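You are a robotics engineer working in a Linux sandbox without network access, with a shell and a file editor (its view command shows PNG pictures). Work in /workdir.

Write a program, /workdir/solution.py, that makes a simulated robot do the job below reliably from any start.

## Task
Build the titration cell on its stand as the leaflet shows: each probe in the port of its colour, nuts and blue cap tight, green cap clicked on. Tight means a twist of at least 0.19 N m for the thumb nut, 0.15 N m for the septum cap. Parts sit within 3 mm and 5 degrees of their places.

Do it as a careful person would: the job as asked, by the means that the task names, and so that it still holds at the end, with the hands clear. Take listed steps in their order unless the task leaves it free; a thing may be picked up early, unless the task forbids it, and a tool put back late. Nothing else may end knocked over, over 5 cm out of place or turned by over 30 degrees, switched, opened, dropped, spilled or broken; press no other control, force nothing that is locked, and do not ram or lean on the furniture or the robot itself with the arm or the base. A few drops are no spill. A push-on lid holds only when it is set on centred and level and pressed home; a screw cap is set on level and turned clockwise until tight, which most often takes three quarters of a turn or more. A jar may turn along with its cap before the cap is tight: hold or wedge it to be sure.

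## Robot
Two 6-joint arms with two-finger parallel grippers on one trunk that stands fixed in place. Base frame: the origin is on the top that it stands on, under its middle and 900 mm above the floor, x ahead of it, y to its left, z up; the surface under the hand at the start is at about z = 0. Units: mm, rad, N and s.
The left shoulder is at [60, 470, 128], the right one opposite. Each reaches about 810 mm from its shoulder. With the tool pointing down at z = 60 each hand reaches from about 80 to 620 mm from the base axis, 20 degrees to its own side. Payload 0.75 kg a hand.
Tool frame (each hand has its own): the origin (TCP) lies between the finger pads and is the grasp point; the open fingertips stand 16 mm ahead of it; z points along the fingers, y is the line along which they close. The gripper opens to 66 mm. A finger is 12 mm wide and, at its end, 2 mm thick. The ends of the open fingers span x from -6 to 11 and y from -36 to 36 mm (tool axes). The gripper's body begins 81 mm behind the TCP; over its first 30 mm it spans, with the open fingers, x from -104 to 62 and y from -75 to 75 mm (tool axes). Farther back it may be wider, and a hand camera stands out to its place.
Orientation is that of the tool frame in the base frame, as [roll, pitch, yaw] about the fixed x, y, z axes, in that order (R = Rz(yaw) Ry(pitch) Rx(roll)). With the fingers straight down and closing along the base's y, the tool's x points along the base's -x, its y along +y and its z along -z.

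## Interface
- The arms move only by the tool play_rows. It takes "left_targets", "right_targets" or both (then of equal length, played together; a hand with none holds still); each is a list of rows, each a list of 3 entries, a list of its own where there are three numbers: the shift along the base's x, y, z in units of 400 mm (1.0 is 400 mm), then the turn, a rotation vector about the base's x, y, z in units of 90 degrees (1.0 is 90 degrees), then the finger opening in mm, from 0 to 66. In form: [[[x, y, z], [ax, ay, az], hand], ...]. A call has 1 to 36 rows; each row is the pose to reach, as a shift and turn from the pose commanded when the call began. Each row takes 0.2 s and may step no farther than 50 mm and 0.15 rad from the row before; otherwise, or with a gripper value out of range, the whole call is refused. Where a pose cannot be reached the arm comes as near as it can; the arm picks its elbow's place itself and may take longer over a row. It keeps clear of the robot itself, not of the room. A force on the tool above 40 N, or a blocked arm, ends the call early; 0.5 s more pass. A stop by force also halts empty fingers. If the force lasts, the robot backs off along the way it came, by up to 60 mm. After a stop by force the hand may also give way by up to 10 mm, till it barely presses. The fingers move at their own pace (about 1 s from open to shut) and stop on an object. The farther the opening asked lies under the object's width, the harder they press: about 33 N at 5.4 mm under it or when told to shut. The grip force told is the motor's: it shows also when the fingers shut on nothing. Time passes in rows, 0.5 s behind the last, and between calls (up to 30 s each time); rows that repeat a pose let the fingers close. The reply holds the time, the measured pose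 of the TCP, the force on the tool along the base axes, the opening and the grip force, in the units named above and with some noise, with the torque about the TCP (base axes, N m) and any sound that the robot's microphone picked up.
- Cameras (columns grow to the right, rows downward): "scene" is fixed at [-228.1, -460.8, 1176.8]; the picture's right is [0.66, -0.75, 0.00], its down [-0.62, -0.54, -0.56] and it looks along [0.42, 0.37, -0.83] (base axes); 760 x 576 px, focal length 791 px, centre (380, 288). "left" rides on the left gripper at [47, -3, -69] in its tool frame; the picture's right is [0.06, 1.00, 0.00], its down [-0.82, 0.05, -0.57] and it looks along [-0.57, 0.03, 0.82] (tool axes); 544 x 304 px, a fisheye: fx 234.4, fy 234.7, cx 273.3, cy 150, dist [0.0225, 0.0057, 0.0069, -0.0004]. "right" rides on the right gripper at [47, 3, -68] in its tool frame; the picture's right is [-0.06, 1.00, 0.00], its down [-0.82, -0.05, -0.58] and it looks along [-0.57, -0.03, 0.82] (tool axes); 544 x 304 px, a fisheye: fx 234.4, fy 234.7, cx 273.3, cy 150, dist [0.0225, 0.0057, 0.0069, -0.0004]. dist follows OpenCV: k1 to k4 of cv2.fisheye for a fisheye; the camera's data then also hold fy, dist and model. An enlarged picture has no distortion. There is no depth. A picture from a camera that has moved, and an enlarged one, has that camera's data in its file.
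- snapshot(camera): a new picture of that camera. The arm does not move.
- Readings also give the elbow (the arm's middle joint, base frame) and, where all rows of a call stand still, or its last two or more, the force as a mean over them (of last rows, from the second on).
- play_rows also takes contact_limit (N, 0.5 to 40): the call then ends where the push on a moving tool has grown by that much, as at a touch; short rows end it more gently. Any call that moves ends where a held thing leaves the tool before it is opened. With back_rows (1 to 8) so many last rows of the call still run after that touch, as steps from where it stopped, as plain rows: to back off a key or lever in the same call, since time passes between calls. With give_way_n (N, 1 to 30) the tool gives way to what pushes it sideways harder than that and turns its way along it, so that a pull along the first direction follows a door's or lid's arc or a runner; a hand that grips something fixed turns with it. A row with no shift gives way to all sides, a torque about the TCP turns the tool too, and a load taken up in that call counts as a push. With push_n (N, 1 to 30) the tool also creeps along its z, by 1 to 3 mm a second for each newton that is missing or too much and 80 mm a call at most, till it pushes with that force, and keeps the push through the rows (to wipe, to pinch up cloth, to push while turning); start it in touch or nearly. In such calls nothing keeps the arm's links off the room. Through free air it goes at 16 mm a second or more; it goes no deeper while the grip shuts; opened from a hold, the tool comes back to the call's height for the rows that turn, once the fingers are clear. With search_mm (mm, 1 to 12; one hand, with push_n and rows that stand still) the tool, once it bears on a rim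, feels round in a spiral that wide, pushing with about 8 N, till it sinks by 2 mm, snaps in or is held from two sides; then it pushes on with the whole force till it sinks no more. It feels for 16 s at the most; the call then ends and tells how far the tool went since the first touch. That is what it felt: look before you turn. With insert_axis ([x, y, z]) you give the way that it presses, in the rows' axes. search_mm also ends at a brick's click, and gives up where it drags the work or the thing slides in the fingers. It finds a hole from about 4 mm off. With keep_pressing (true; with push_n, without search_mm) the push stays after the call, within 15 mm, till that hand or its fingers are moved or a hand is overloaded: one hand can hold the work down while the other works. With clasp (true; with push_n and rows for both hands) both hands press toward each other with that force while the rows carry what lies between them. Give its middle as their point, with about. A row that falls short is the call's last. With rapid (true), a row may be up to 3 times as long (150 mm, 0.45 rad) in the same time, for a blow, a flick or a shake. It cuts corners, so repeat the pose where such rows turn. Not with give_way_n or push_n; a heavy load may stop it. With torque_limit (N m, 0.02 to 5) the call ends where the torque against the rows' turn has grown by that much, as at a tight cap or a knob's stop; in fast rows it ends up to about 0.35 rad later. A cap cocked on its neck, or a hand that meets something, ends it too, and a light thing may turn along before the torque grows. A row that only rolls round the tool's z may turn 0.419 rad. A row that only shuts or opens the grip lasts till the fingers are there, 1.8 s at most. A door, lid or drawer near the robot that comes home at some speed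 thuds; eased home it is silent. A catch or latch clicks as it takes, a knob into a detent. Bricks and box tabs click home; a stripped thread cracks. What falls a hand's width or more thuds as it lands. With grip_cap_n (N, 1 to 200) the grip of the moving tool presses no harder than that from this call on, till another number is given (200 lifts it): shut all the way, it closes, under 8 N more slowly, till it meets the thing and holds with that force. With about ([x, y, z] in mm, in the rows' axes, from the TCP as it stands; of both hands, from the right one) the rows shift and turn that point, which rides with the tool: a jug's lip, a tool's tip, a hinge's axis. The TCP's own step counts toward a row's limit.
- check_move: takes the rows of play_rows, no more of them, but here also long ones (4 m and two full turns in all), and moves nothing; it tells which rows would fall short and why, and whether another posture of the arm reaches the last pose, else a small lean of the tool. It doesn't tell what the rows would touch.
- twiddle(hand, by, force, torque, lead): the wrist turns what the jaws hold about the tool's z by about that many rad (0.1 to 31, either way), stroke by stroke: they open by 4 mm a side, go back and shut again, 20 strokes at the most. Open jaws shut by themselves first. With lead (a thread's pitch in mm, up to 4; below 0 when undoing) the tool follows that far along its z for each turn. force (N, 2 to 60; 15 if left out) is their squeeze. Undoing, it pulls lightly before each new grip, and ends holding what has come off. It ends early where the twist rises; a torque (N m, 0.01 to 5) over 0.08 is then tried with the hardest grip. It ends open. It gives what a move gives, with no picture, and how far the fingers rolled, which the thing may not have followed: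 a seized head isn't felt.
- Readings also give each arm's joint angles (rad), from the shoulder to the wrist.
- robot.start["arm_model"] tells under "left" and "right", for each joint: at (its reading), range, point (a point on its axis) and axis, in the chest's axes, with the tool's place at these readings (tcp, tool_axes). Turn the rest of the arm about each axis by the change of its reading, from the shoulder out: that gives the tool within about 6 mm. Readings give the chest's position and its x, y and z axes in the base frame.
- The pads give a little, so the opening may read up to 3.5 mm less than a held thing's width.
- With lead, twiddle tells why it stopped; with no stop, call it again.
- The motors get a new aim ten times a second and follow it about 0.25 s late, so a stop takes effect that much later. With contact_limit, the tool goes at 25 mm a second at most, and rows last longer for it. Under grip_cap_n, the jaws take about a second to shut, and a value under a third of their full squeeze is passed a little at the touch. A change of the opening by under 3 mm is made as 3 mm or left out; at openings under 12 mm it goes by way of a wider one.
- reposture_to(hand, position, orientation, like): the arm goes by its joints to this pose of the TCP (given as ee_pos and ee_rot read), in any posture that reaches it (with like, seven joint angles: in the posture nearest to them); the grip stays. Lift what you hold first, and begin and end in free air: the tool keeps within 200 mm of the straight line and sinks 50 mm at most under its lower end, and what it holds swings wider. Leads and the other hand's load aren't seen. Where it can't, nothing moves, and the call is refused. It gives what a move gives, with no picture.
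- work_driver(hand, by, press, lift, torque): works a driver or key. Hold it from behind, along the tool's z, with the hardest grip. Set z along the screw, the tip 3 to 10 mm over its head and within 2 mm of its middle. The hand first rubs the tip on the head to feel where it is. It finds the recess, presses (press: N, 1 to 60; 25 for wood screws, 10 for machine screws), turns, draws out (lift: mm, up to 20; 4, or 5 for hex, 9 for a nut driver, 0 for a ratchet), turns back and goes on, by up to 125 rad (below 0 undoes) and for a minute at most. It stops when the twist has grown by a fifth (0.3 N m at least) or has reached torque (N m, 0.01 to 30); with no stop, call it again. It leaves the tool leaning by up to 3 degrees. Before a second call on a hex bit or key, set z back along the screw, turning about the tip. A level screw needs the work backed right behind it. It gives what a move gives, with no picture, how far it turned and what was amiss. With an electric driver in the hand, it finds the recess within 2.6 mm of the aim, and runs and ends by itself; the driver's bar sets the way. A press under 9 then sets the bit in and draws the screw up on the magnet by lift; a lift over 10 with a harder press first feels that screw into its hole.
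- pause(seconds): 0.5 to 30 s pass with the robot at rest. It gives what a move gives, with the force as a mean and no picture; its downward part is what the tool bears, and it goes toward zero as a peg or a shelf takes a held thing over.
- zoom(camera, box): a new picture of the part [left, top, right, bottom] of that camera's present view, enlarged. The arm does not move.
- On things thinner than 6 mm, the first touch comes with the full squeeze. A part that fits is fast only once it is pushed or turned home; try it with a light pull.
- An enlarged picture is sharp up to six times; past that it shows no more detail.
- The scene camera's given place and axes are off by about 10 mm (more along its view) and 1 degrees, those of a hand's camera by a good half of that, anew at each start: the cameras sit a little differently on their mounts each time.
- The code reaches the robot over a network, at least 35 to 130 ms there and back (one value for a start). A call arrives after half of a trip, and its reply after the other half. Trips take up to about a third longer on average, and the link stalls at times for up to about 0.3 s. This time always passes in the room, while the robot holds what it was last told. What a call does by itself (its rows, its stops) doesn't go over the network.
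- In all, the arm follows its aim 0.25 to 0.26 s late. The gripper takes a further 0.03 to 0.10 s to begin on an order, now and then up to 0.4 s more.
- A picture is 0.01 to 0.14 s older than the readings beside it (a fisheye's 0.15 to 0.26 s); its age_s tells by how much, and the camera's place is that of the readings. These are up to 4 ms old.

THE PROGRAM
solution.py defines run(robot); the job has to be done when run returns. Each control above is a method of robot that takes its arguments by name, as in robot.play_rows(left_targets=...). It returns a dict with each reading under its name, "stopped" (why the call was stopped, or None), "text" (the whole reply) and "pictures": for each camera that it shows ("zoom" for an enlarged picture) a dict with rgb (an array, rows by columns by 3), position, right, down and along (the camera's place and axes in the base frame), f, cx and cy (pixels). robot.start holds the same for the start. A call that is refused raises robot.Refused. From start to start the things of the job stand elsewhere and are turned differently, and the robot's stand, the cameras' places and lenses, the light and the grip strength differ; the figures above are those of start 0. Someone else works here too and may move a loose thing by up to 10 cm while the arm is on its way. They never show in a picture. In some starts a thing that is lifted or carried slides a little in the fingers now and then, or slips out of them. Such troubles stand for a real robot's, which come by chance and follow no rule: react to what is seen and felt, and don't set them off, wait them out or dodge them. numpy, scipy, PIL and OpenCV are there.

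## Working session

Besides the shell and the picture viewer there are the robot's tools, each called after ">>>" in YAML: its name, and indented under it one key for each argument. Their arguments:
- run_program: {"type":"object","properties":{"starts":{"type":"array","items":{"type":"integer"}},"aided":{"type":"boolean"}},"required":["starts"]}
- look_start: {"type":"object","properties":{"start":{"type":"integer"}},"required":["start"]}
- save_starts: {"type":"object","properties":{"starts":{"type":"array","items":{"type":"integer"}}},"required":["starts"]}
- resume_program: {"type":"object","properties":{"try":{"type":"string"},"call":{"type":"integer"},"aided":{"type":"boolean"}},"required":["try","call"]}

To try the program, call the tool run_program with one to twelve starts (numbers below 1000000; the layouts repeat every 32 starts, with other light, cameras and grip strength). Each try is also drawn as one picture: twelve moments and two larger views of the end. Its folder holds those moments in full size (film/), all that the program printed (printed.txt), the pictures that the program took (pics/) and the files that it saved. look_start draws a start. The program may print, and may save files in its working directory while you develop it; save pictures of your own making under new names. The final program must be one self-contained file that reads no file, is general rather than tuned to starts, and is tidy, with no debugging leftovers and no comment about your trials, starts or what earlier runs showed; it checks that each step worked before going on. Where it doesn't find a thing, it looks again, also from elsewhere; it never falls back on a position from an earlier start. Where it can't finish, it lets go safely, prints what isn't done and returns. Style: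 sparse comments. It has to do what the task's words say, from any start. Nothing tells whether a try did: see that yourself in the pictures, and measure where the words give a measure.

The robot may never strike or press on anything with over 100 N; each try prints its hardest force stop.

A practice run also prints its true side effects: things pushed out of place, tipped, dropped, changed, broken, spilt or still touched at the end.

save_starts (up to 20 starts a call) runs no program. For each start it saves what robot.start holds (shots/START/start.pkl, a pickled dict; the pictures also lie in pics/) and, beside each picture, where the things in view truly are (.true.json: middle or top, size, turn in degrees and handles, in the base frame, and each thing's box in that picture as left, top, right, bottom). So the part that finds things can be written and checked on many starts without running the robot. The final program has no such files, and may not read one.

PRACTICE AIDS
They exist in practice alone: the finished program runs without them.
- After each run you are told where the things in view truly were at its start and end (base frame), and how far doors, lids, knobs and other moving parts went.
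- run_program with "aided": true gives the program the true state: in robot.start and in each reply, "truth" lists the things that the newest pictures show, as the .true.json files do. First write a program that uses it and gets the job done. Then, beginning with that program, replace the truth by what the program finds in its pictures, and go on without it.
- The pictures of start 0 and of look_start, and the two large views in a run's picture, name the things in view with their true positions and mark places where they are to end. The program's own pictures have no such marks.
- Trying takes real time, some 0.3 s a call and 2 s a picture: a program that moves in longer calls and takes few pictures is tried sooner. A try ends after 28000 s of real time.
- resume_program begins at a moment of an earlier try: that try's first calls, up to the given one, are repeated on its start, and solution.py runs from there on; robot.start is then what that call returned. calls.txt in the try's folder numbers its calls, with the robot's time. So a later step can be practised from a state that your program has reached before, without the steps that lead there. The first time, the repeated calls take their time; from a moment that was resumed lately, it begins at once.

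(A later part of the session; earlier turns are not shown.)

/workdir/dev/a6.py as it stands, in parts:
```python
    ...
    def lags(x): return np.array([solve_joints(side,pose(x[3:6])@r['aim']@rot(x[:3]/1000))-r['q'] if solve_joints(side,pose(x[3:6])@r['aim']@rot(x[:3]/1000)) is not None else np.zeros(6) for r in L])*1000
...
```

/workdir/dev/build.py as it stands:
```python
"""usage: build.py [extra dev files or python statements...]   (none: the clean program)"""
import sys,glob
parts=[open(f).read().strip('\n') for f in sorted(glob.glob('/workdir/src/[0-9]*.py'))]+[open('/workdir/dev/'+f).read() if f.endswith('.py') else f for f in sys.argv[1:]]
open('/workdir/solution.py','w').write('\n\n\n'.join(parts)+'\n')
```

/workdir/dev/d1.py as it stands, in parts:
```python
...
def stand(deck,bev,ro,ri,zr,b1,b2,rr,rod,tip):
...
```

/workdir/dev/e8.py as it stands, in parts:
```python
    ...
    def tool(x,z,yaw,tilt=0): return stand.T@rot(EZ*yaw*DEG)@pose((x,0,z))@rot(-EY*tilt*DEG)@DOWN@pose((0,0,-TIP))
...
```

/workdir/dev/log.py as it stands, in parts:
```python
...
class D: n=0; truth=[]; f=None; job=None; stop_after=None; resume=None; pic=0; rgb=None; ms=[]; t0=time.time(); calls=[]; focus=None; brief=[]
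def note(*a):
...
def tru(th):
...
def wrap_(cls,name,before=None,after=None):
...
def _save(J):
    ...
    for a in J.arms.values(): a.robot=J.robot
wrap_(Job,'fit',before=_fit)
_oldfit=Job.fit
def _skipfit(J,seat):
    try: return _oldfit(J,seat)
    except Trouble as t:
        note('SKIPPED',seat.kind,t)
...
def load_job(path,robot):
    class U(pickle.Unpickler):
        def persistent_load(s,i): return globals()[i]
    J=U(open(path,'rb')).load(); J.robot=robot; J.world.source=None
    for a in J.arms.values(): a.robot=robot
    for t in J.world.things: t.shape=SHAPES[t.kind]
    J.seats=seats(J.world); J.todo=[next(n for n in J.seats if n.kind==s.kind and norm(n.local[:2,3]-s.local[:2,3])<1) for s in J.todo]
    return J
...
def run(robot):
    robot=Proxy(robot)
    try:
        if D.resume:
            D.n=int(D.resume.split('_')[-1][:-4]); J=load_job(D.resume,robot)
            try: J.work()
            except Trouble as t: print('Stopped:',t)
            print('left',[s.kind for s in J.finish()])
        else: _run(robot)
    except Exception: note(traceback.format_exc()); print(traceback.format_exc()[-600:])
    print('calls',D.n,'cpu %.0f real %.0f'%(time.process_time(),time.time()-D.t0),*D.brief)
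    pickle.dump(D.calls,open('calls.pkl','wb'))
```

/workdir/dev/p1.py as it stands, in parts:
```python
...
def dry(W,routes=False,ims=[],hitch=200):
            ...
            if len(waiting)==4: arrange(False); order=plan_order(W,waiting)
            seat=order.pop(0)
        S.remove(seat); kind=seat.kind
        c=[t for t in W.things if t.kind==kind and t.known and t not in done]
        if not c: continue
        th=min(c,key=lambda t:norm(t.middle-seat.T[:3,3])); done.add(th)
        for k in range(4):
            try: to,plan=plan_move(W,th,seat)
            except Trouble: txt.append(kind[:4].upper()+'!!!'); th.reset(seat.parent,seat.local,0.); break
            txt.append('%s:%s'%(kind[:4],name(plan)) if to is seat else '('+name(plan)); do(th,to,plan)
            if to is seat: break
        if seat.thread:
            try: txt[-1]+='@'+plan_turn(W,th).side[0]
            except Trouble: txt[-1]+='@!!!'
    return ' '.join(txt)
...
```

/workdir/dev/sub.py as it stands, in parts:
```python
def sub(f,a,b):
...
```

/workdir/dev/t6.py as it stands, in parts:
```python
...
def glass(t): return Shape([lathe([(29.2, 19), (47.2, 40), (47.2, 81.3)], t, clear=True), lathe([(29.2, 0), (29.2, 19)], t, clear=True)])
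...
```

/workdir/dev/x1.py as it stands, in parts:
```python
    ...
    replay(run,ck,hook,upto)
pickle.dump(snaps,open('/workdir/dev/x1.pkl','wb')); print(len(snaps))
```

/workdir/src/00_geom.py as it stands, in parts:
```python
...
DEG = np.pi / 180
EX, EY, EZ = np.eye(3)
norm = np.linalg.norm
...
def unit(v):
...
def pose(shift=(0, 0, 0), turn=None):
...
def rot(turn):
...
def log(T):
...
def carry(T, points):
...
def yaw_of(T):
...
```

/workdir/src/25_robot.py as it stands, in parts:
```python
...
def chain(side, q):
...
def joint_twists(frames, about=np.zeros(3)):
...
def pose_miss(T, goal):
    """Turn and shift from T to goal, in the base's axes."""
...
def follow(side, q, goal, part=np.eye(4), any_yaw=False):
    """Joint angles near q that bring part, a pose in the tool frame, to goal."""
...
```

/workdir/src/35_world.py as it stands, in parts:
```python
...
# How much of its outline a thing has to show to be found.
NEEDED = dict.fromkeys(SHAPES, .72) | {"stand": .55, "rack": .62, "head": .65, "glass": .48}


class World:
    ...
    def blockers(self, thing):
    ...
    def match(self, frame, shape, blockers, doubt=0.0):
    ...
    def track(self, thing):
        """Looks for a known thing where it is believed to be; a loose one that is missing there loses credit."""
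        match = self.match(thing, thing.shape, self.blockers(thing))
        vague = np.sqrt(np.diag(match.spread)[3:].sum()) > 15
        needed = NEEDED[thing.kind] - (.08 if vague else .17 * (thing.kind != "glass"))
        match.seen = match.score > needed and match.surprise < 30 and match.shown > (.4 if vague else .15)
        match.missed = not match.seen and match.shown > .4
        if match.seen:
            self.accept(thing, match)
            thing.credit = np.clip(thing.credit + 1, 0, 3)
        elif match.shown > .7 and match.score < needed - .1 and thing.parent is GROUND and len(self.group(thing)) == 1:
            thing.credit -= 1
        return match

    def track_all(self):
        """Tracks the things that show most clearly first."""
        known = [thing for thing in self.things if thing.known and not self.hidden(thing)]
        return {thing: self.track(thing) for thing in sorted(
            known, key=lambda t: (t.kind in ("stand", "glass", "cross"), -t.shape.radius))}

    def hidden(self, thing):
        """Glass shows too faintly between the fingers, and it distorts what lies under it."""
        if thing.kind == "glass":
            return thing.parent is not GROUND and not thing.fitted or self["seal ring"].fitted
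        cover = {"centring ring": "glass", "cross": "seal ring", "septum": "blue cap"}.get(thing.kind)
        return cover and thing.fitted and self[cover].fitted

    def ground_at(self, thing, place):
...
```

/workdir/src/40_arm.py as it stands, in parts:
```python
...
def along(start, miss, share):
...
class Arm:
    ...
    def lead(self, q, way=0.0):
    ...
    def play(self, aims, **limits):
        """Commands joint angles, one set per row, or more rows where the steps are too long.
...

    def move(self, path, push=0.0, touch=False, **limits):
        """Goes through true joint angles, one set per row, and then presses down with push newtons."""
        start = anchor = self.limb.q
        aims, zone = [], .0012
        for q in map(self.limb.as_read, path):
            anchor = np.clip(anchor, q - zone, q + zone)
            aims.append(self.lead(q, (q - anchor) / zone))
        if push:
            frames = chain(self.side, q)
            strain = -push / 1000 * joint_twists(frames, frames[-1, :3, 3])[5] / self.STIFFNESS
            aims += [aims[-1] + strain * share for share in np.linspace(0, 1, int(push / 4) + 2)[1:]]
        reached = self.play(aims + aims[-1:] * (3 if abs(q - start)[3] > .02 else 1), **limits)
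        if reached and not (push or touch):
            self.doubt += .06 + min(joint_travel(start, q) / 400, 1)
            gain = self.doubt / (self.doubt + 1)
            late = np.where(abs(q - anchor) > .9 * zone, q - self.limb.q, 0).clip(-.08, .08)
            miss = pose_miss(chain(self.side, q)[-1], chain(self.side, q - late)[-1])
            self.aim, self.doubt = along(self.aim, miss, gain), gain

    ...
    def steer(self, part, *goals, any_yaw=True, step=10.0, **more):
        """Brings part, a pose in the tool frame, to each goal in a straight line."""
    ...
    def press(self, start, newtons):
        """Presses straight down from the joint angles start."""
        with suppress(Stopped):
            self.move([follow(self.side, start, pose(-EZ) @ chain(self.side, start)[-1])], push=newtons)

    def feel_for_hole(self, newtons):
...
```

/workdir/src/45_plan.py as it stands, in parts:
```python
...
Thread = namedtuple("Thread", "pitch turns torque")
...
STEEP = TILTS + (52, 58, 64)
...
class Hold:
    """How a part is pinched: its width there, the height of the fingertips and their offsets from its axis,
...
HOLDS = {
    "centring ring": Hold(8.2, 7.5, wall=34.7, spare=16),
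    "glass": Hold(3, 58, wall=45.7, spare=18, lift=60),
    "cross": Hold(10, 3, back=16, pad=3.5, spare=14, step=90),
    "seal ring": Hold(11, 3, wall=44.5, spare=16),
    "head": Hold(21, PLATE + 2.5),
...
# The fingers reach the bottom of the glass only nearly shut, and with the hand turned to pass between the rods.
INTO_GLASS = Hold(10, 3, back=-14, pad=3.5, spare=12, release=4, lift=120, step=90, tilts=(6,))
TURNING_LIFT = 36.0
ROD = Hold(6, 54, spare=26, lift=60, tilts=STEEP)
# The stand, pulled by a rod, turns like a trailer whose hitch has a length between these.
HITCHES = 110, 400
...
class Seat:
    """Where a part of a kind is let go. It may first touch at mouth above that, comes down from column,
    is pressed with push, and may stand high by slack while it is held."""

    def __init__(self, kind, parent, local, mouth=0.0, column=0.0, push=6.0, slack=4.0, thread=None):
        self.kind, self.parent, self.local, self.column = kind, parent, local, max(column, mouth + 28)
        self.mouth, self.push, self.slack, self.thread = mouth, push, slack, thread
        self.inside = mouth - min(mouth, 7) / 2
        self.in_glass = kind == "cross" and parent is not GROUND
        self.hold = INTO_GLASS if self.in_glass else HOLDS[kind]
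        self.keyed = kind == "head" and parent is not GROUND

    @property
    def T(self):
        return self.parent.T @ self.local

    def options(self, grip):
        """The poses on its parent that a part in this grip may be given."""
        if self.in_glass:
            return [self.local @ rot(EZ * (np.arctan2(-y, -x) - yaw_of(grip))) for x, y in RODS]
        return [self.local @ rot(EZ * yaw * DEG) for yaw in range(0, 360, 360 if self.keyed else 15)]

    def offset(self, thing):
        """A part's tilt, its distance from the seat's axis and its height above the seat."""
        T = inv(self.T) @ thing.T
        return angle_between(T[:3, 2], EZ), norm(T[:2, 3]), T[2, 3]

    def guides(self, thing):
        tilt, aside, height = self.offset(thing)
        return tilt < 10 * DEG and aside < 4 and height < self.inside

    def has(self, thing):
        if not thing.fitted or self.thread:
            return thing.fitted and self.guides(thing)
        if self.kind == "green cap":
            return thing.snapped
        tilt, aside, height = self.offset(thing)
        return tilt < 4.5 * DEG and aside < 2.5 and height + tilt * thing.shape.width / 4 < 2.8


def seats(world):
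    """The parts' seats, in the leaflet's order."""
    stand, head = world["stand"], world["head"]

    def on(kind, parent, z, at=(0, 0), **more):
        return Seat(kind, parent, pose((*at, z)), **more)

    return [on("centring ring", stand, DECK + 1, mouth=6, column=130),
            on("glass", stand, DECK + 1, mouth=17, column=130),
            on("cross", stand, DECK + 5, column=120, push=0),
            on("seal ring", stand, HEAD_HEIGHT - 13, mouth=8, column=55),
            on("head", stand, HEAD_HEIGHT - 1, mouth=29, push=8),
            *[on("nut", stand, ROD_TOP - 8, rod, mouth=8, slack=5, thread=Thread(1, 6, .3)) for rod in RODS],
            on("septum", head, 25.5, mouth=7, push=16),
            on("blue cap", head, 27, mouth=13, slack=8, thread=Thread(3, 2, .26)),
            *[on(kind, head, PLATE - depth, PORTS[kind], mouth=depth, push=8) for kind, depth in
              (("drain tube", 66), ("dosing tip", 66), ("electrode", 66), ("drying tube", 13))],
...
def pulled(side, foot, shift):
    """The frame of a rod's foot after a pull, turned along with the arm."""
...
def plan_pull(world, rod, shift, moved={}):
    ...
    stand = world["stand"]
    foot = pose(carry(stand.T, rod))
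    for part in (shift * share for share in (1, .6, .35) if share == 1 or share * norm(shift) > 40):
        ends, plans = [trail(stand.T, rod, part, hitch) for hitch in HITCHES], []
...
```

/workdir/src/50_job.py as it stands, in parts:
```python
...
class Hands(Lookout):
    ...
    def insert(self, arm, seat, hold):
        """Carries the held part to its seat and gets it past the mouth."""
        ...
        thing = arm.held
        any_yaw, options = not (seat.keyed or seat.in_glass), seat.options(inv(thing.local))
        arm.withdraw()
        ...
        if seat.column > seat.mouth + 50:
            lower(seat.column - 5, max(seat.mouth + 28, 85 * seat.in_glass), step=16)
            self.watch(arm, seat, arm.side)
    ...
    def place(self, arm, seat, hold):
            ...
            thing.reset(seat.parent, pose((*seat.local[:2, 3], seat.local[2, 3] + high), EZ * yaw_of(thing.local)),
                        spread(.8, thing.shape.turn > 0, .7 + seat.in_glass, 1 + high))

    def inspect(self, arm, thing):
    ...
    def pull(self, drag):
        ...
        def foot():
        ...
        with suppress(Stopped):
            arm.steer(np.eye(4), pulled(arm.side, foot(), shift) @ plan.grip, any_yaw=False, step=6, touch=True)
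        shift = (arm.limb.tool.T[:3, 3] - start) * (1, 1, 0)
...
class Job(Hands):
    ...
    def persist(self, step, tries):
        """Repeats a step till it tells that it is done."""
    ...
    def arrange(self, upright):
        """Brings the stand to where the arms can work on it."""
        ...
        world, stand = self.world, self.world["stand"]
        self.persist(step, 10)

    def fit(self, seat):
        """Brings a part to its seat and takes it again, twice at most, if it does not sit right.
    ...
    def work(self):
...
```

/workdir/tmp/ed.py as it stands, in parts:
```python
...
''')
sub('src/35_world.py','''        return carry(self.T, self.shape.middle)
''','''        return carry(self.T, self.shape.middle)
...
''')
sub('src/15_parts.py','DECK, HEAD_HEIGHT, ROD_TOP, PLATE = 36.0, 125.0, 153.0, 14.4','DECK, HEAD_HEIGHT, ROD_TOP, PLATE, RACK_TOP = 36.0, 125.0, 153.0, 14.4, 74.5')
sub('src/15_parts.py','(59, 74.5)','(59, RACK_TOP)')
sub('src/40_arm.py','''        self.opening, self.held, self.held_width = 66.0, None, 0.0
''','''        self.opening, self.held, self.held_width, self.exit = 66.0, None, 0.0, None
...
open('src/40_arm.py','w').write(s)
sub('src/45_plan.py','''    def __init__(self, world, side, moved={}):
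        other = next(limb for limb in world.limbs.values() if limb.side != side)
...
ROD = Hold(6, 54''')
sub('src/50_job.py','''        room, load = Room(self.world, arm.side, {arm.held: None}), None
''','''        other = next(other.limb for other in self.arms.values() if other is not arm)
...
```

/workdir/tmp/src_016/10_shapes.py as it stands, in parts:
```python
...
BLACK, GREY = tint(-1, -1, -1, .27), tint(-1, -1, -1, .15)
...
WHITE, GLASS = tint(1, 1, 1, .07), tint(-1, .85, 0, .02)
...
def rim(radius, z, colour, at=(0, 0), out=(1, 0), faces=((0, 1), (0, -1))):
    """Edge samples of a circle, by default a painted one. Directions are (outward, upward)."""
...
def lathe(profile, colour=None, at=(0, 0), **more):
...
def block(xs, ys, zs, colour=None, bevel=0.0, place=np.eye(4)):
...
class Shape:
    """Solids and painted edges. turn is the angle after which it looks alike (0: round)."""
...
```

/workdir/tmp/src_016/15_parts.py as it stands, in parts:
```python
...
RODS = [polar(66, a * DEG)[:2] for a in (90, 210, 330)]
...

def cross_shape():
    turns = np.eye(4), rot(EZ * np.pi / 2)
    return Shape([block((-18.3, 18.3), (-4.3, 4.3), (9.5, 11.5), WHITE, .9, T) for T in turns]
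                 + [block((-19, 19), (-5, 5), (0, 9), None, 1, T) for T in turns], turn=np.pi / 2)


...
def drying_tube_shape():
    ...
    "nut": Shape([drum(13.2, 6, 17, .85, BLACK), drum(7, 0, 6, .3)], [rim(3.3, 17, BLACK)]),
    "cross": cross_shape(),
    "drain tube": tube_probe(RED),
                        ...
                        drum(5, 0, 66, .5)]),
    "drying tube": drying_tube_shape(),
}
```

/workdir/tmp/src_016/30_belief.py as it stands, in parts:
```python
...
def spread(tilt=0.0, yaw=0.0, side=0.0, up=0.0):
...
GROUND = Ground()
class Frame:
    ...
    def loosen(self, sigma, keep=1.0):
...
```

```bash
cd /workdir && cp -r src tmp/src_018 && cat > tmp/ed1.py <<'E'
import sys; sys.path.insert(0,'/workdir/dev')
from sub import sub
# parts
sub('src/15_parts.py','''def cross_shape():
    turns = np.eye(4), rot(EZ * np.pi / 2)
    return Shape([block((-18.3, 18.3), (-4.3, 4.3), (9.5, 11.5), WHITE, .9, T) for T in turns]
                 + [block((-19, 19), (-5, 5), (0, 9), None, 1, T) for T in turns], turn=np.pi / 2)
''','''def bars(length, width, zs, colour, bevel):
    return [block((-length, length), (-width, width), zs, colour, bevel, rot(EZ * yaw)) for yaw in (0, np.pi / 2)]
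''')
sub('src/15_parts.py','''"cross": cross_shape(),''','''"cross": Shape(bars(18.3, 4.3, (9.5, 11.5), WHITE, .9) + bars(19, 5, (0, 9), None, 1), turn=np.pi / 2),''')
sub('src/15_parts.py','''    "drying tube": drying_tube_shape(),
}
''','''    "drying tube": drying_tube_shape(),
}
# What a hand's camera sees of the cross on the table, of the cross in the glass, and of the glass on the stand.
CROSS_NEAR = Shape(bars(19, 5, (0, 12), WHITE, 2.8))
CROSS_TOP = Shape(bars(17.6, 3.6, (10.5, 11), WHITE, .2), trim=lambda p: abs(p[:, :2]).max(1) > 4.4)
GLASS_FLOOR = Shape([lathe([(29.2, 5), (29.2, 19)], bore=27), lathe([(47.2, 40), (47.2, 81.3)], bore=43)],
                    [rim(27, 4, GREY)])
''')
# world
sub('src/35_world.py','''        match = self.match(thing, thing.shape, self.blockers(thing))
        vague''','''        match = self.match(thing, self.looks(thing), self.blockers(thing))
        vague''')
sub('src/35_world.py','''thing.known and not self.hidden(thing)]''','''thing.known and self.looks(thing)]''')
sub('src/35_world.py','''    def hidden(self, thing):
        """Glass shows too faintly between the fingers, and it distorts what lies under it."""
        if thing.kind == "glass":
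            return thing.parent is not GROUND and not thing.fitted or self["seal ring"].fitted
        cover = {"centring ring": "glass", "cross": "seal ring", "septum": "blue cap"}.get(thing.kind)
        return cover and thing.fitted and self[cover].fitted
''','''    def looks(self, thing):
        """The shape by which a thing is tracked in the present picture, or None where it shows too poorly."""
        near, cover = self.source != "scene", COVERS.get(thing.kind)
        if cover and thing.fitted and self[cover].fitted:
            return None
        if thing.kind not in ("glass", "cross"):
            return thing.shape
        if thing.parent is GROUND:
            return CROSS_NEAR if near and thing.kind == "cross" else thing.shape
        if thing.fitted and near:
            return CROSS_TOP if thing.kind == "cross" else GLASS_FLOOR
''')
sub('src/35_world.py','''            match = self.match(thing, thing.shape, self.blockers(thing))
            if match.score > NEEDED''','''            match = self.match(thing, self.looks(thing) or thing.shape, self.blockers(thing))
            if match.score > NEEDED''')
sub('src/35_world.py','''"glass": .48}
''','''"glass": .48}
COVERS = {"centring ring": "glass", "glass": "seal ring", "cross": "seal ring", "septum": "blue cap"}
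''')
# arm
sub('src/40_arm.py','''    def move(self, path, push=0.0, touch=False, **limits):
        """Goes through true joint angles, one set per row, and then presses down with push newtons."""
        start = anchor = self.limb.q
        aims, zone = [], .0012
        for q in map(self.limb.as_read, path):
            anchor = np.clip(anchor, q - zone, q + zone)
            aims.append(self.lead(q, (q - anchor) / zone))
        if push:
            frames = chain(self.side, q)
            strain = -push / 1000 * joint_twists(frames, frames[-1, :3, 3])[5] / self.STIFFNESS
            aims += [aims[-1] + strain * share for share in np.linspace(0, 1, int(push / 4) + 2)[1:]]
        reached = self.play(aims + aims[-1:] * (3 if abs(q - start)[3] > .02 else 1), **limits)
        if reached and not (push or touch):
''','''    def move(self, path, force=np.zeros(3), touch=False, **limits):
        """Goes through true joint angles, one set per row, and brings a force to bear over the first rows."""
        start = anchor = self.limb.q
        aims, zone = [], .0012
        for row, q in enumerate(map(self.limb.as_read, path), 1):
            anchor, frames = np.clip(anchor, q - zone, q + zone), chain(self.side, q)
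            strain = force @ joint_twists(frames, frames[-1, :3, 3])[3:] / 1000 / self.STIFFNESS
            aims.append(self.lead(q, (q - anchor) / zone) + strain * min(1, row / (norm(force) // 4 + 1)))
        reached = self.play(aims + aims[-1:] * (3 if abs(q - start)[3] > .02 else 1), **limits)
        if reached and not (force.any() or touch):
''')
sub('src/40_arm.py','''            self.move([follow(self.side, start, pose(-EZ) @ chain(self.side, start)[-1])], push=newtons)
''','''            q = follow(self.side, start, pose(-EZ) @ chain(self.side, start)[-1])
            self.move([q] * int(newtons // 4 + 2), -EZ * newtons)

    def haul(self, goal):
        """Draws a load to a pose of the tool, harder while it lags. So that it hardly creeps out of the pads,
        the tool goes slowly and lifts a little."""
        start, path = self.limb.tool.T, [self.limb.angles]
        miss = pose_miss(start, goal)
        for share in np.linspace(0, 1, int(norm(miss[3:]) / 4) + 2):
            path.append(follow(self.side, path[-1], along(start, miss, share), self.limb.tool.local))
        way = unit(miss[3:])
        for newtons in (9, 12, 15):
            self.move(path, way * newtons + EZ * 7)
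            if pose_miss(self.limb.tool.T, goal)[3:] @ way < 8:
                return
            path = path[-1:] * 6
''')
# plan
sub('src/45_plan.py','''INTO_GLASS = Hold(10, 3, back=-14, pad=3.5, spare=12, release=4, lift=120, step=90, tilts=(6,))''',
'''INTO_GLASS = Hold(10, 4.5, back=-14, pad=3.5, spare=12, release=4, lift=120, step=90, tilts=(9,))''')
sub('src/45_plan.py','''ROD = Hold(6, 54, spare=26, lift=60, tilts=STEEP)
''','''ROD = Hold(6, 54, back=-8, spare=26, lift=60, tilts=STEEP)
LONGEST_PULL = 125.0
''')
sub('src/45_plan.py','''    foot = pose(carry(stand.T, rod))
    for part''','''    foot, shift = pose(carry(stand.T, rod)), shift / np.ceil(norm(shift) / LONGEST_PULL)
    for part''')
sub('src/45_plan.py','''    is pressed with push, and may stand high by slack while it is held."""

    def __init__(self, kind, parent, local, mouth=0.0, column=0.0, push=6.0, slack=4.0, thread=None):
        self.kind, self.parent, self.local, self.column = kind, parent, local, max(column, mouth + 28)
        self.mouth, self.push, self.slack, self.thread = mouth, push, slack, thread
        self.inside = mouth - min(mouth, 7) / 2
        self.in_glass = kind == "cross" and parent is not GROUND
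        self.hold = INTO_GLASS if self.in_glass else HOLDS[kind]
        self.keyed = kind == "head" and parent is not GROUND

    @property
    def T(self):
        return self.parent.T @ self.local

    def options(self, grip):
        """The poses on its parent that a part in this grip may be given."""
        if self.in_glass:
            return [self.local @ rot(EZ * (np.arctan2(-y, -x) - yaw_of(grip))) for x, y in RODS]
''','''    is pressed with push, may stand high by slack while it is held, and has some play sideways."""

    def __init__(self, kind, parent, nominal, mouth=0.0, column=0.0, push=6.0, slack=4.0, play=.7,
                 thread=None, glass=None):
        self.kind, self.parent, self.nominal, self.column = kind, parent, nominal, max(column, mouth + 28)
        self.mouth, self.push, self.slack, self.play, self.thread = mouth, push, slack, play, thread
        self.inside = mouth - min(mouth, 7) / 2
        self.glass, self.hold = glass, INTO_GLASS if glass else HOLDS[kind]
        self.keyed = kind == "head" and parent is not GROUND

    @property
    def local(self):
        """In the glass, the seat lies halfway between its axis and the stand's."""
        return pose(self.glass.local[:3, 3] * (.5, .5, 0)) @ self.nominal if self.glass else self.nominal

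    @property
    def T(self):
        return self.parent.T @ self.local

    def options(self, grip):
        """The poses on its parent that a part in this grip may be given."""
        if self.glass:
            return [self.local @ rot(EZ * (np.arctan2(-y, -x) - yaw_of(grip))) for x, y in RODS]
''')
sub('src/45_plan.py','''aside < 2.5 and''','''aside < (1.8 if self.glass else 2.5) and''')
sub('src/45_plan.py','''mouth=17, column=130),''','''mouth=17, column=130, play=1.5),''')
sub('src/45_plan.py','''column=120, push=0),''','''column=120, push=0, play=1.7, glass=world["glass"]),''')
sub('src/45_plan.py','''Thread(1, 6, .3)''','''Thread(1, 5.6, .3)''')
# job
sub('src/50_job.py','''not (seat.keyed or seat.in_glass)''','''not (seat.keyed or seat.glass)''')
sub('src/50_job.py','''max(seat.mouth + 28, 85 * seat.in_glass)''','''85 if seat.glass else seat.mouth + 28''')
sub('src/50_job.py','''                        spread(.8, thing.shape.turn > 0, .7 + seat.in_glass, 1 + high))
''','''                        spread(.8, 3 * (thing.shape.turn > 0), seat.play, 1 + high))
        if seat.glass:
            seat.glass.loosen(spread(0, 0, .8, 0))
''')
sub('src/50_job.py','''            arm.steer(np.eye(4), pulled(arm.side, foot(), shift) @ plan.grip, any_yaw=False, step=6, touch=True)''',
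'''            arm.haul(pulled(arm.side, foot(), shift) @ plan.grip)''')
sub('src/50_job.py','''        self.persist(step, 10)

    def fit''','''        self.persist(step, 16)

    def fit''')
# dev: checkpoint before arrange
sub('dev/log.py','''wrap_(Job,'fit',before=_fit)
''','''wrap_(Job,'fit',before=_fit)
wrap_(Job,'arrange',before=lambda J,upright:_save(J))
wrap_(Arm,'haul',before=lambda a,g:note('HAUL',pose_miss(a.limb.tool.T,g)[3:],tru(D.W['stand'])),after=lambda a,r,g:note('HAULED',pose_miss(a.limb.tool.T,g)[3:],tru(D.W['stand'])))
wrap_(Hands,'pull',before=lambda J,d:setattr(D,'W',J.world))
''')
sub('dev/log.py','''    J.seats=seats(J.world); J.todo=[next(n for n in J.seats if n.kind==s.kind and norm(n.local[:2,3]-s.local[:2,3])<1) for s in J.todo]''',
'''    J.seats=seats(J.world); J.todo=[next(n for n in J.seats if n.kind==s.kind and norm(n.nominal[:2,3]-vars(s).get('local',vars(s).get('nominal'))[:2,3])<1) for s in J.todo]''')
sub('dev/log.py','''            try: J.work()
''','''            try:
                if len(J.todo)==len(J.seats): J.arrange(upright=True)
                J.work()
''')
E
python tmp/ed1.py && grep -n "in_glass\|push=" src/*.py | cut -c1-150
```

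```text
src/45_plan.py:206:    def __init__(self, kind, parent, nominal, mouth=0.0, column=0.0, push=6.0, slack=4.0, play=.7,
src/45_plan.py:256:            on("cross", stand, DECK + 5, column=120, push=0, play=1.7, glass=world["glass"]),
src/45_plan.py:258:            on("head", stand, HEAD_HEIGHT - 1, mouth=29, push=8),
src/45_plan.py:260:            on("septum", head, 25.5, mouth=7, push=16),
src/45_plan.py:262:            *[on(kind, head, PLATE - depth, PORTS[kind], mouth=depth, push=8) for kind, depth in
src/45_plan.py:264:            on("green cap", world["drying tube"], 71, mouth=9, push=24)]
src/45_plan.py:365:                stop = Seat(thing.kind, GROUND, pose(place, EZ * yaw_of(thing.T)), column=hold.lift, push=0)
src/50_job.py:311:            seats = [Seat(thing.kind, GROUND, T, column=hold.lift, push=0)
```

```bash
cd /workdir && python - <<'E'
import sys; sys.path.insert(0,'/workdir/dev')
from sub import sub
sub('src/45_plan.py','''        return tilt < 10 * DEG and aside < 4 and height < self.inside''','''        return self.mouth and tilt < 10 * DEG and aside < 4 and height < self.inside''')
E
cd dev && sed -i 's/seat.local,0.); break/seat.local,0.); break/' p1.py && timeout 500 python p1.py 17 19 14 8 | cut -c1-250; cd .. && python dev/build.py log.py "D.skip=1" "D.stop_after=11"
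```

```text
17 [743, 760] [cent:r0 [nut:r24 DRAG[-75 -60]r40 DRAG[-75 -60]r33 DRAG[-75 -60]r33 cent:r12 glas:r45 (r12 cros:r9 seal:r24 head:r0 nut:l40@r nut:r0@r (l12 nut:r12@r (l12 sept:r12 (l12 blue:r12@r DRAG[  0 105]l40 drai:l52 elec:l40 dosi:l56* dryi:l33 g
19 [513, 469] DRAG[45  0]l33 cent:l12 glas:l0 (r71* cros:r9 seal:l0 head:l12 nut:r12@r nut:r12@l nut:r0@r sept:r12 blue:r0@r elec:r0 dosi:r12 dryi:r0 drai:r0 gree:r24 8.0s
14 [393, 697] cent:l12 glas:l0 (l43* cros:l9 seal:l0 head:l0 nut:l0@l nut:l12@l nut:l24@l (r24 sept:l12 blue:l12@l drai:l24 elec:r64~1.0 dryi:l33 dosi:l45 (r0 gree:l0 6.7s
8 [359, 614] [cros:l24 DRAG[75  0]l33 cent:l12 glas:l0 (l24 cros:l9 seal:l0 head:l0 nut:l0@l nut:l12@l nut:r45@l sept:l24 blue:l12@l drai:l24 dosi:r40 dryi:l33 elec:l58 gree:r33 10.2s
```

>>> run_program:
  starts: [17,19,14,8]
  aided: true

```text
start 17: the program ran to its end; ended at 1099 s after 603 calls; force stops 0; side effects: none; picture: runs/022_start17/film.png
truly, at the start (base frame, mm): cell stirrer stand middle [646.0, 14.0, 77.0], turned 2.0 degrees; centring ring middle [390.0, -155.0, 8.0], turned -38.0 degrees; glass titration cell middle [724.0, -181.0, 41.0], turned 43.0 degrees; stirring cross middle [397.0, -1.0, 6.0], turned 56.0 degrees; seal ring middle [692.0, -381.0, 6.0], turned -107.0 degrees; cell head middle [406.0, -414.0, 16.0], turned -41.0 degrees; rubber septum middle [534.0, 336.0, 11.0], turned 38.0 degrees; drying tube middle [430.0, 220.0, 101.0], turned 90.0 degrees; platinum electrode middle [430.0, 320.0, 67.0], turned 90.0 degrees; dosing tip middle [430.0, 270.0, 63.0], turned 90.0 degrees; drain tube middle [430.0, 170.0, 63.0], turned 90.0 degrees; thumb nut middle [221.0, 225.0, 9.0], turned 45.0 degrees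; thumb nut middle [459.0, -11.0, 9.0], turned -65.0 degrees; thumb nut middle [511.0, 125.0, 13.0], turned -103.0 degrees; septum cap middle [568.0, 473.0, 11.0], turned -162.0 degrees; vent cap middle [315.0, 326.0, 10.0], turned -88.0 degrees
truly, at the end (base frame, mm): cell stirrer stand middle [419.0, -170.0, 77.0], turned 5.0 degrees; centring ring middle [418.0, -170.0, 46.0], turned -56.0 degrees; glass titration cell middle [724.0, -181.0, 41.0], turned 43.0 degrees; stirring cross middle [397.0, -1.0, 6.0], turned 56.0 degrees; seal ring middle [417.0, -177.0, 58.0], turned -69.0 degrees; cell head middle [406.0, -414.0, 16.0], turned -41.0 degrees; rubber septum middle [534.0, 336.0, 11.0], turned 38.0 degrees; drying tube middle [430.0, 220.0, 101.0], turned 90.0 degrees; platinum electrode middle [430.0, 320.0, 67.0], turned 90.0 degrees; dosing tip middle [430.0, 270.0, 63.0], turned 90.0 degrees; drain tube middle [430.0, 170.0, 63.0], turned 90.0 degrees; thumb nut middle [221.0, 225.0, 9.0], turned 45.0 degrees; thumb nut middle [545.0, -355.0, 9.0], turned -96.0 degrees; thumb nut middle [511.0, 125.0, 13.0], turned -103.0 degrees; septum cap middle [568.0, 473.0, 11.0], turned -162.0 degrees; vent cap middle [315.0, 326.0, 10.0], turned -88.0 degrees
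Stopped: dev stop
Not done: glass, cross, seal ring, head, nut, nut, nut, septum, blue cap, drain tube, dosing tip, electrode, drying tube, green cap
calls 603 cpu 147 real 1393

start 19: the program ran to its end; ended at 391 s after 232 calls; force stops 0; side effects: none; picture: runs/022_start19/film.png
truly, at the start (base frame, mm): cell stirrer stand middle [201.0, -23.0, 77.0], turned -108.0 degrees; centring ring middle [438.0, 129.0, 8.0], turned 100.0 degrees; glass titration cell middle [183.0, 157.0, 41.0], turned 68.0 degrees; stirring cross middle [506.0, -256.0, 6.0], turned -8.0 degrees; seal ring middle [171.0, 338.0, 6.0], turned 25.0 degrees; cell head middle [353.0, 340.0, 16.0], turned -80.0 degrees; rubber septum middle [384.0, -208.0, 11.0], turned 117.0 degrees; drying tube middle [428.0, -254.0, 101.0], turned -88.0 degrees; platinum electrode middle [431.0, -354.0, 67.0], turned -88.0 degrees; dosing tip middle [429.0, -304.0, 63.0], turned -88.0 degrees; drain tube middle [426.0, -204.0, 63.0], turned -88.0 degrees; thumb nut middle [566.0, -423.0, 9.0], turned 23.0 degrees; thumb nut middle [107.0, -166.0, 9.0], turned -65.0 degrees; thumb nut middle [442.0, -160.0, 13.0], turned 90.0 degrees; septum cap middle [328.0, -410.0, 14.0], turned 134.0 degrees; vent cap middle [55.0, -293.0, 10.0], turned -63.0 degrees
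truly, at the end (base frame, mm): cell stirrer stand middle [253.0, -33.0, 77.0], turned -104.0 degrees; centring ring middle [253.0, -32.0, 46.0], turned 76.0 degrees; glass titration cell middle [253.0, -33.0, 79.0], turned 76.0 degrees; stirring cross middle [253.0, -34.0, 48.0], turned -75.0 degrees; seal ring middle [253.0, -32.0, 119.0], turned 64.0 degrees; cell head middle [353.0, 340.0, 16.0], turned -80.0 degrees; rubber septum middle [384.0, -208.0, 11.0], turned 117.0 degrees; drying tube middle [428.0, -254.0, 101.0], turned -88.0 degrees; platinum electrode middle [431.0, -354.0, 67.0], turned -88.0 degrees; dosing tip middle [429.0, -304.0, 63.0], turned -88.0 degrees; drain tube middle [426.0, -204.0, 63.0], turned -88.0 degrees; thumb nut middle [566.0, -423.0, 9.0], turned 23.0 degrees; thumb nut middle [107.0, -166.0, 9.0], turned -65.0 degrees; thumb nut middle [442.0, -160.0, 13.0], turned 90.0 degrees; septum cap middle [328.0, -410.0, 14.0], turned 134.0 degrees; vent cap middle [55.0, -293.0, 10.0], turned -63.0 degrees
Stopped: dev stop
Not done: head, nut, nut, nut, septum, blue cap, drain tube, dosing tip, electrode, drying tube, green cap
calls 232 cpu 25 real 527

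start 14: the program ran to its end; ended at 292 s after 173 calls; force stops 0; side effects: none; picture: runs/022_start14/film.png
truly, at the start (base frame, mm): cell stirrer stand middle [321.0, 176.0, 77.0], turned -68.0 degrees; centring ring middle [437.0, 347.0, 8.0], turned -90.0 degrees; glass titration cell middle [101.0, 228.0, 41.0], turned 155.0 degrees; stirring cross middle [505.0, -5.0, 6.0], turned -17.0 degrees; seal ring middle [251.0, 469.0, 6.0], turned 71.0 degrees; cell head middle [425.0, 501.0, 16.0], turned -101.0 degrees; rubber septum middle [507.0, -217.0, 7.0], turned -33.0 degrees; drying tube middle [420.0, -70.0, 101.0], turned -90.0 degrees; platinum electrode middle [420.0, -170.0, 67.0], turned -90.0 degrees; dosing tip middle [420.0, -120.0, 63.0], turned -90.0 degrees; drain tube middle [420.0, -20.0, 63.0], turned -90.0 degrees; thumb nut middle [460.0, 76.0, 9.0], turned -7.0 degrees; thumb nut middle [410.0, 41.0, 9.0], turned 175.0 degrees; thumb nut middle [195.0, -128.0, 9.0], turned 3.0 degrees; septum cap middle [174.0, 7.0, 11.0], turned 161.0 degrees; vent cap middle [403.0, -263.0, 10.0], turned -137.0 degrees
truly, at the end (base frame, mm): cell stirrer stand middle [321.0, 176.0, 77.0], turned -68.0 degrees; centring ring middle [321.0, 175.0, 46.0], turned -91.0 degrees; glass titration cell middle [321.0, 175.0, 79.0], turned -173.0 degrees; stirring cross middle [320.0, 175.0, 48.0], turned -9.0 degrees; seal ring middle [320.0, 176.0, 119.0], turned 49.0 degrees; cell head middle [425.0, 501.0, 16.0], turned -101.0 degrees; rubber septum middle [507.0, -217.0, 7.0], turned -33.0 degrees; drying tube middle [420.0, -70.0, 101.0], turned -90.0 degrees; platinum electrode middle [420.0, -170.0, 67.0],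 turned -90.0 degrees; dosing tip middle [420.0, -120.0, 63.0], turned -90.0 degrees; drain tube middle [420.0, -20.0, 63.0], turned -90.0 degrees; thumb nut middle [460.0, 76.0, 9.0], turned -7.0 degrees; thumb nut middle [410.0, 41.0, 9.0], turned 175.0 degrees; thumb nut middle [195.0, -128.0, 9.0], turned 3.0 degrees; septum cap middle [174.0, 7.0, 11.0], turned 161.0 degrees; vent cap middle [403.0, -263.0, 10.0], turned -137.0 degrees
Stopped: dev stop
Not done: head, nut, nut, nut, septum, blue cap, drain tube, dosing tip, electrode, drying tube, green cap
calls 173 cpu 17 real 394

start 8: the program ran to its end; ended at 315 s after 180 calls; force stops 0; side effects: none; picture: runs/022_start8/film.png
truly, at the start (base frame, mm): cell stirrer stand middle [180.0, 132.0, 77.0], turned 87.0 degrees; centring ring middle [466.0, 238.0, 8.0], turned -153.0 degrees; glass titration cell middle [275.0, 350.0, 41.0], turned -100.0 degrees; stirring cross middle [355.0, 181.0, 6.0], turned -124.0 degrees; seal ring middle [219.0, 502.0, 6.0], turned 140.0 degrees; cell head middle [444.0, 431.0, 16.0], turned -50.0 degrees; rubber septum middle [281.0, 256.0, 7.0], turned -135.0 degrees; drying tube middle [420.0, -70.0, 101.0], turned -90.0 degrees; platinum electrode middle [420.0, -170.0, 67.0], turned -90.0 degrees; dosing tip middle [420.0, -120.0, 63.0], turned -90.0 degrees; drain tube middle [420.0, -20.0, 63.0], turned -90.0 degrees; thumb nut middle [284.0, -9.0, 13.0], turned -112.0 degrees; thumb nut middle [184.0, -71.0, 9.0], turned -78.0 degrees; thumb nut middle [251.0, -263.0, 9.0], turned -109.0 degrees; septum cap middle [499.0, 60.0, 11.0], turned -3.0 degrees; vent cap middle [540.0, -72.0, 10.0], turned 133.0 degrees
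truly, at the end (base frame, mm): cell stirrer stand middle [241.0, 157.0, 77.0], turned 67.0 degrees; centring ring middle [241.0, 156.0, 46.0], turned -142.0 degrees; glass titration cell middle [241.0, 157.0, 79.0], turned -136.0 degrees; stirring cross middle [241.0, 159.0, 48.0], turned -172.0 degrees; seal ring middle [241.0, 158.0, 119.0], turned 27.0 degrees; cell head middle [444.0, 431.0, 16.0], turned -50.0 degrees; rubber septum middle [281.0, 256.0, 7.0], turned -135.0 degrees; drying tube middle [420.0, -70.0, 101.0], turned -90.0 degrees; platinum electrode middle [420.0, -170.0, 67.0], turned -90.0 degrees; dosing tip middle [420.0, -120.0, 63.0], turned -90.0 degrees; drain tube middle [420.0, -20.0, 63.0], turned -90.0 degrees; thumb nut middle [284.0, -9.0, 13.0], turned -112.0 degrees; thumb nut middle [184.0, -71.0, 9.0], turned -78.0 degrees; thumb nut middle [251.0, -263.0, 9.0], turned -109.0 degrees; septum cap middle [499.0, 60.0, 11.0], turned -3.0 degrees; vent cap middle [540.0, -72.0, 10.0], turned 133.0 degrees
Stopped: dev stop
Not done: head, nut, nut, nut, septum, blue cap, drain tube, dosing tip, electrode, drying tube, green cap
calls 180 cpu 21 real 412
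```

```bash
cd /workdir; dev/sm.sh 022_start19 022_start14 022_start8 022_start17 | cut -c1-2600; grep -h HAUL runs/022_start{17,19,8}/log.txt | cut -c1-150; python dev/stack.py 022_start19 022_start14 022_start8
```

```text
== 022_start19: Stopped: dev stop Not done: head, nut, nut, nut, septum, blue cap, drain tube, dosing tip, electrode, drying tube, green cap calls 232 cpu 25 real 527 
[38 DRAG [ 0. 66. 0.] [ 30. -15. 0.] [] [198.43 -25.86 0.46] -107.21]; 52 centring ring l12 e-1 s-1.7 <+. t0.5 a0.8 z-0.6>; 77 glass l0 e12 s-0.1 <+. t0.5 a2.5 z-0.3>; 102 glass l0 s-1.1 <+. t0.3 a1.9 z-0.5>; 116 cross r15* [123 FIND cross] [127 trouble the cross was not where it had been]; 127 cross r0* e-0 s-0.4; 150 cross r9 e1 s0.6 <+. t0.1 a2.8 z-0.2>; 175 cross r9 e1 s1.3 <+. t0.2 a0.7 z-0.7>; 203 seal ring l0 e2 s-1.4 <++ t0.2 a0.8 z-1.1> [229 SKIPPED head dev stop]
== 022_start14: Stopped: dev stop Not done: head, nut, nut, nut, septum, blue cap, drain tube, dosing tip, electrode, drying tube, green cap calls 173 cpu 17 real 394 
; 40 centring ring l12 e-0 s-0.8 <+. t0.2 a0.5 z-0.3>; 64 glass l0 e10 s-0.8 <+. t0.1 a1.4 z-0.0>; 88 cross l43* [96 trouble the hand does not get to its place]; 96 cross l44* e-0 s-0.5; 117 cross l9 e0 s0.2 <+. t0.2 a0.4 z0.2>; 143 seal ring l0 e1 s-0.7 <+. t0.2 a0.5 z-0.5> [170 SKIPPED head dev stop]
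== 022_start8: Stopped: dev stop Not done: head, nut, nut, nut, septum, blue cap, drain tube, dosing tip, electrode, drying tube, green cap calls 180 cpu 21 real 412 
[39 DRAG [ 57.16 -33. 0. ] [60. 0. 0.] ['cross'] [184. 131.56 0.4 ] 87.37]; 39 cross l0 e-0 s-0.2; 75 centring ring l12 e-1 s-1.2 <++ t0.1 a0.5 z-0.5>; 98 glass l0 e10 s-0.7 <-. t0.0 a0.0 z0.0>; 122 cross l9 [128 FIND cross] [132 trouble the cross was not where it had been]; 132 cross l9 e-1 s-0.8 <+. t0.0 a1.4 z-0.6>; 154 seal ring l0 e2 s-0.4 <++ t0.1 a1.2 z-0.8> [177 SKIPPED head dev stop]
== 022_start17: Stopped: dev stop Not done: glass, cross, seal ring, head, nut, nut, nut, septum, blue cap, drain tube, dosing tip, electrode, drying tube, green cap calls 603 cpu 147 real 1393 
[39 DRAG [-57.16 -33. 0. ] [-210. -225. 0.] ['centring ring', 'nut'] [646.27 15.88 0.49] 2.95]; 39 centring ring r0 e0 s0.3; 58 nut r24 e0 s0.4 [92 DRAG [-57.16 -33. 0. ] [-150. -135. 0.] [] [570.69 -51.72 0.82] 12.20] [105 DRAG [-57.16 -33. 0. ] [-75. -45. 0.] [] [ 493.09 -119.51 1.09] 13.09]; 118 centring ring r12 e-1 s-1.0 <++ t0.2 a0.6 z-0.9>; 141 glass r48* [147 FIND glass] [148 trouble the glass was not where it had been]; 148 glass r54* [153 FIND glass] [154 trouble the glass was not where it had been]; 154 glass r48* [160 FIND glass] [161 trouble the glass was not where it had been]; 161 glass r54* [166 FIND glass] [167 trouble the glass was not where it had been]; 167 glass r48* [173 FIND glass] [174 trouble the glass was not where it had been]; 174 glass r54* [182 FIND glass] [183 trouble the glass was not where it had been] [183 trouble no arm can bring the glass to its place] [183 SKIPPED glass no arm can bring the glass to its place] [183 trouble no arm can bring the cross to its place] [183 SKIPPED cross no arm can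 bring the cross to its place]; 183 seal ring r24 e1 s-7.6 <-- t0.0 a0.0 z0.0> [212 FIND seal ring] [247 trouble the seal ring cannot be found] [247 FIND seal ring] [282 trouble the seal ring cannot be found] [282 FIND seal ring] [323 trouble the seal ring cannot be found] [323 FIND seal ring] [364 trouble the seal ring cannot be found] [364 FIND seal ring] [404 trouble the seal ring cannot be found] [404 FIND seal ring] [441 trouble the seal ring cannot be found] [441 FIND seal ring] [483 trouble the seal ring cannot be found] [483 FIND seal ring] [520 trouble the seal ring cannot be found] [520 FIND seal ring] [563 trouble the seal ring cannot be found] [563 FIND seal ring] [602 trouble the seal ring cannot be found] [602 SKIPPED seal ring the seal ring cannot be found] [602 SKIPPED head dev stop]
 86 HAUL [-71.13 -75.74   0.01] true [646.  14.  77.] tilt0 z[0.0, 153.0] est-true [0.5 3.5 0.2]
 87 HAULED [-2.8   1.01 -1.76] true [571. -54.  77.] tilt0 z[0.0, 153.0] est-true [75.5 71.5  0.2]
 99 HAUL [-76.57 -68.8   -1.82] true [571. -54.  77.] tilt0 z[0.0, 153.0] est-true [0.  2.3 0.4]
100 HAULED [-0.26 -1.09 -3.31] true [ 493. -121.   77.] tilt0 z[0.0, 153.0] est-true [78.  69.3  0.4]
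112 HAUL [-75.79 -45.11   0.39] true [ 493. -121.   77.] tilt0 z[0.0, 153.0] est-true [0.3 1.3 0.6]
113 HAULED [ 2.8  -3.62 -1.99] true [ 419. -170.   77.] tilt0 z[0.0, 153.0] est-true [74.3 50.3  0.6]
 46 HAUL [ 29.08 -14.62  -0.64] true [201. -23.  77.] tilt0 z[0.0, 153.0] est-true [-2.7 -2.7  0.2]
 47 HAULED [-23.36  -3.24  -4.05] true [250. -33.  77.] tilt0 z[0.0, 153.0] est-true [-51.7   7.3   0.2]
 69 HAUL [60.24  1.48 -0.79] true [180. 132.  77.] tilt0 z[0.0, 153.0] est-true [ 3.5 -0.6  0.1]
 70 HAULED [-18.89  -6.63  -3.2 ] true [241. 156.  77.] tilt0 z[0.0, 154.0] est-true [-57.5 -24.6   0.1]
022_start19
   76 [253. -33.] cent(0,0)   
   101 [253. -33.] cent(0,1) glas(0,2)  
   115 [253. -33.] cent(-1,1) glas(-1,1)  
   174 [253. -33.] cent(1,-1) glas(2,-1) stir(0,0) 
   184 [253. -33.] cent(1,-1) glas(2,-2)  
   192 [253. -33.] cent(1,-1) glas(1,-1)  
   202 [253. -33.] cent(0,1) glas(0,2) stir(0,2) 
   228 [253. -33.] cent(0,1) glas(0,0) stir(0,-1) seal(0,1)
022_start14
   63 [321. 176.] cent(1,0)   
   87 [321. 176.] cent(1,-1) glas(2,-1)  
   133 [321. 176.] cent(1,-1) glas(1,-2)  
   142 [321. 176.] cent(0,-1) glas(0,-2) stir(0,-2) 
   169 [321. 176.] cent(0,-1) glas(0,-1) stir(-1,-1) seal(-1,0)
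022_start8
   97 [241. 157.] cent(0,-1)   
   121 [241. 157.] cent(-1,0) glas(-1,0)  
   153 [241. 157.] cent(0,-1) glas(0,-2) stir(0,0) 
   176 [241. 157.] cent(0,-1) glas(0,0) stir(0,2) seal(0,1)
```

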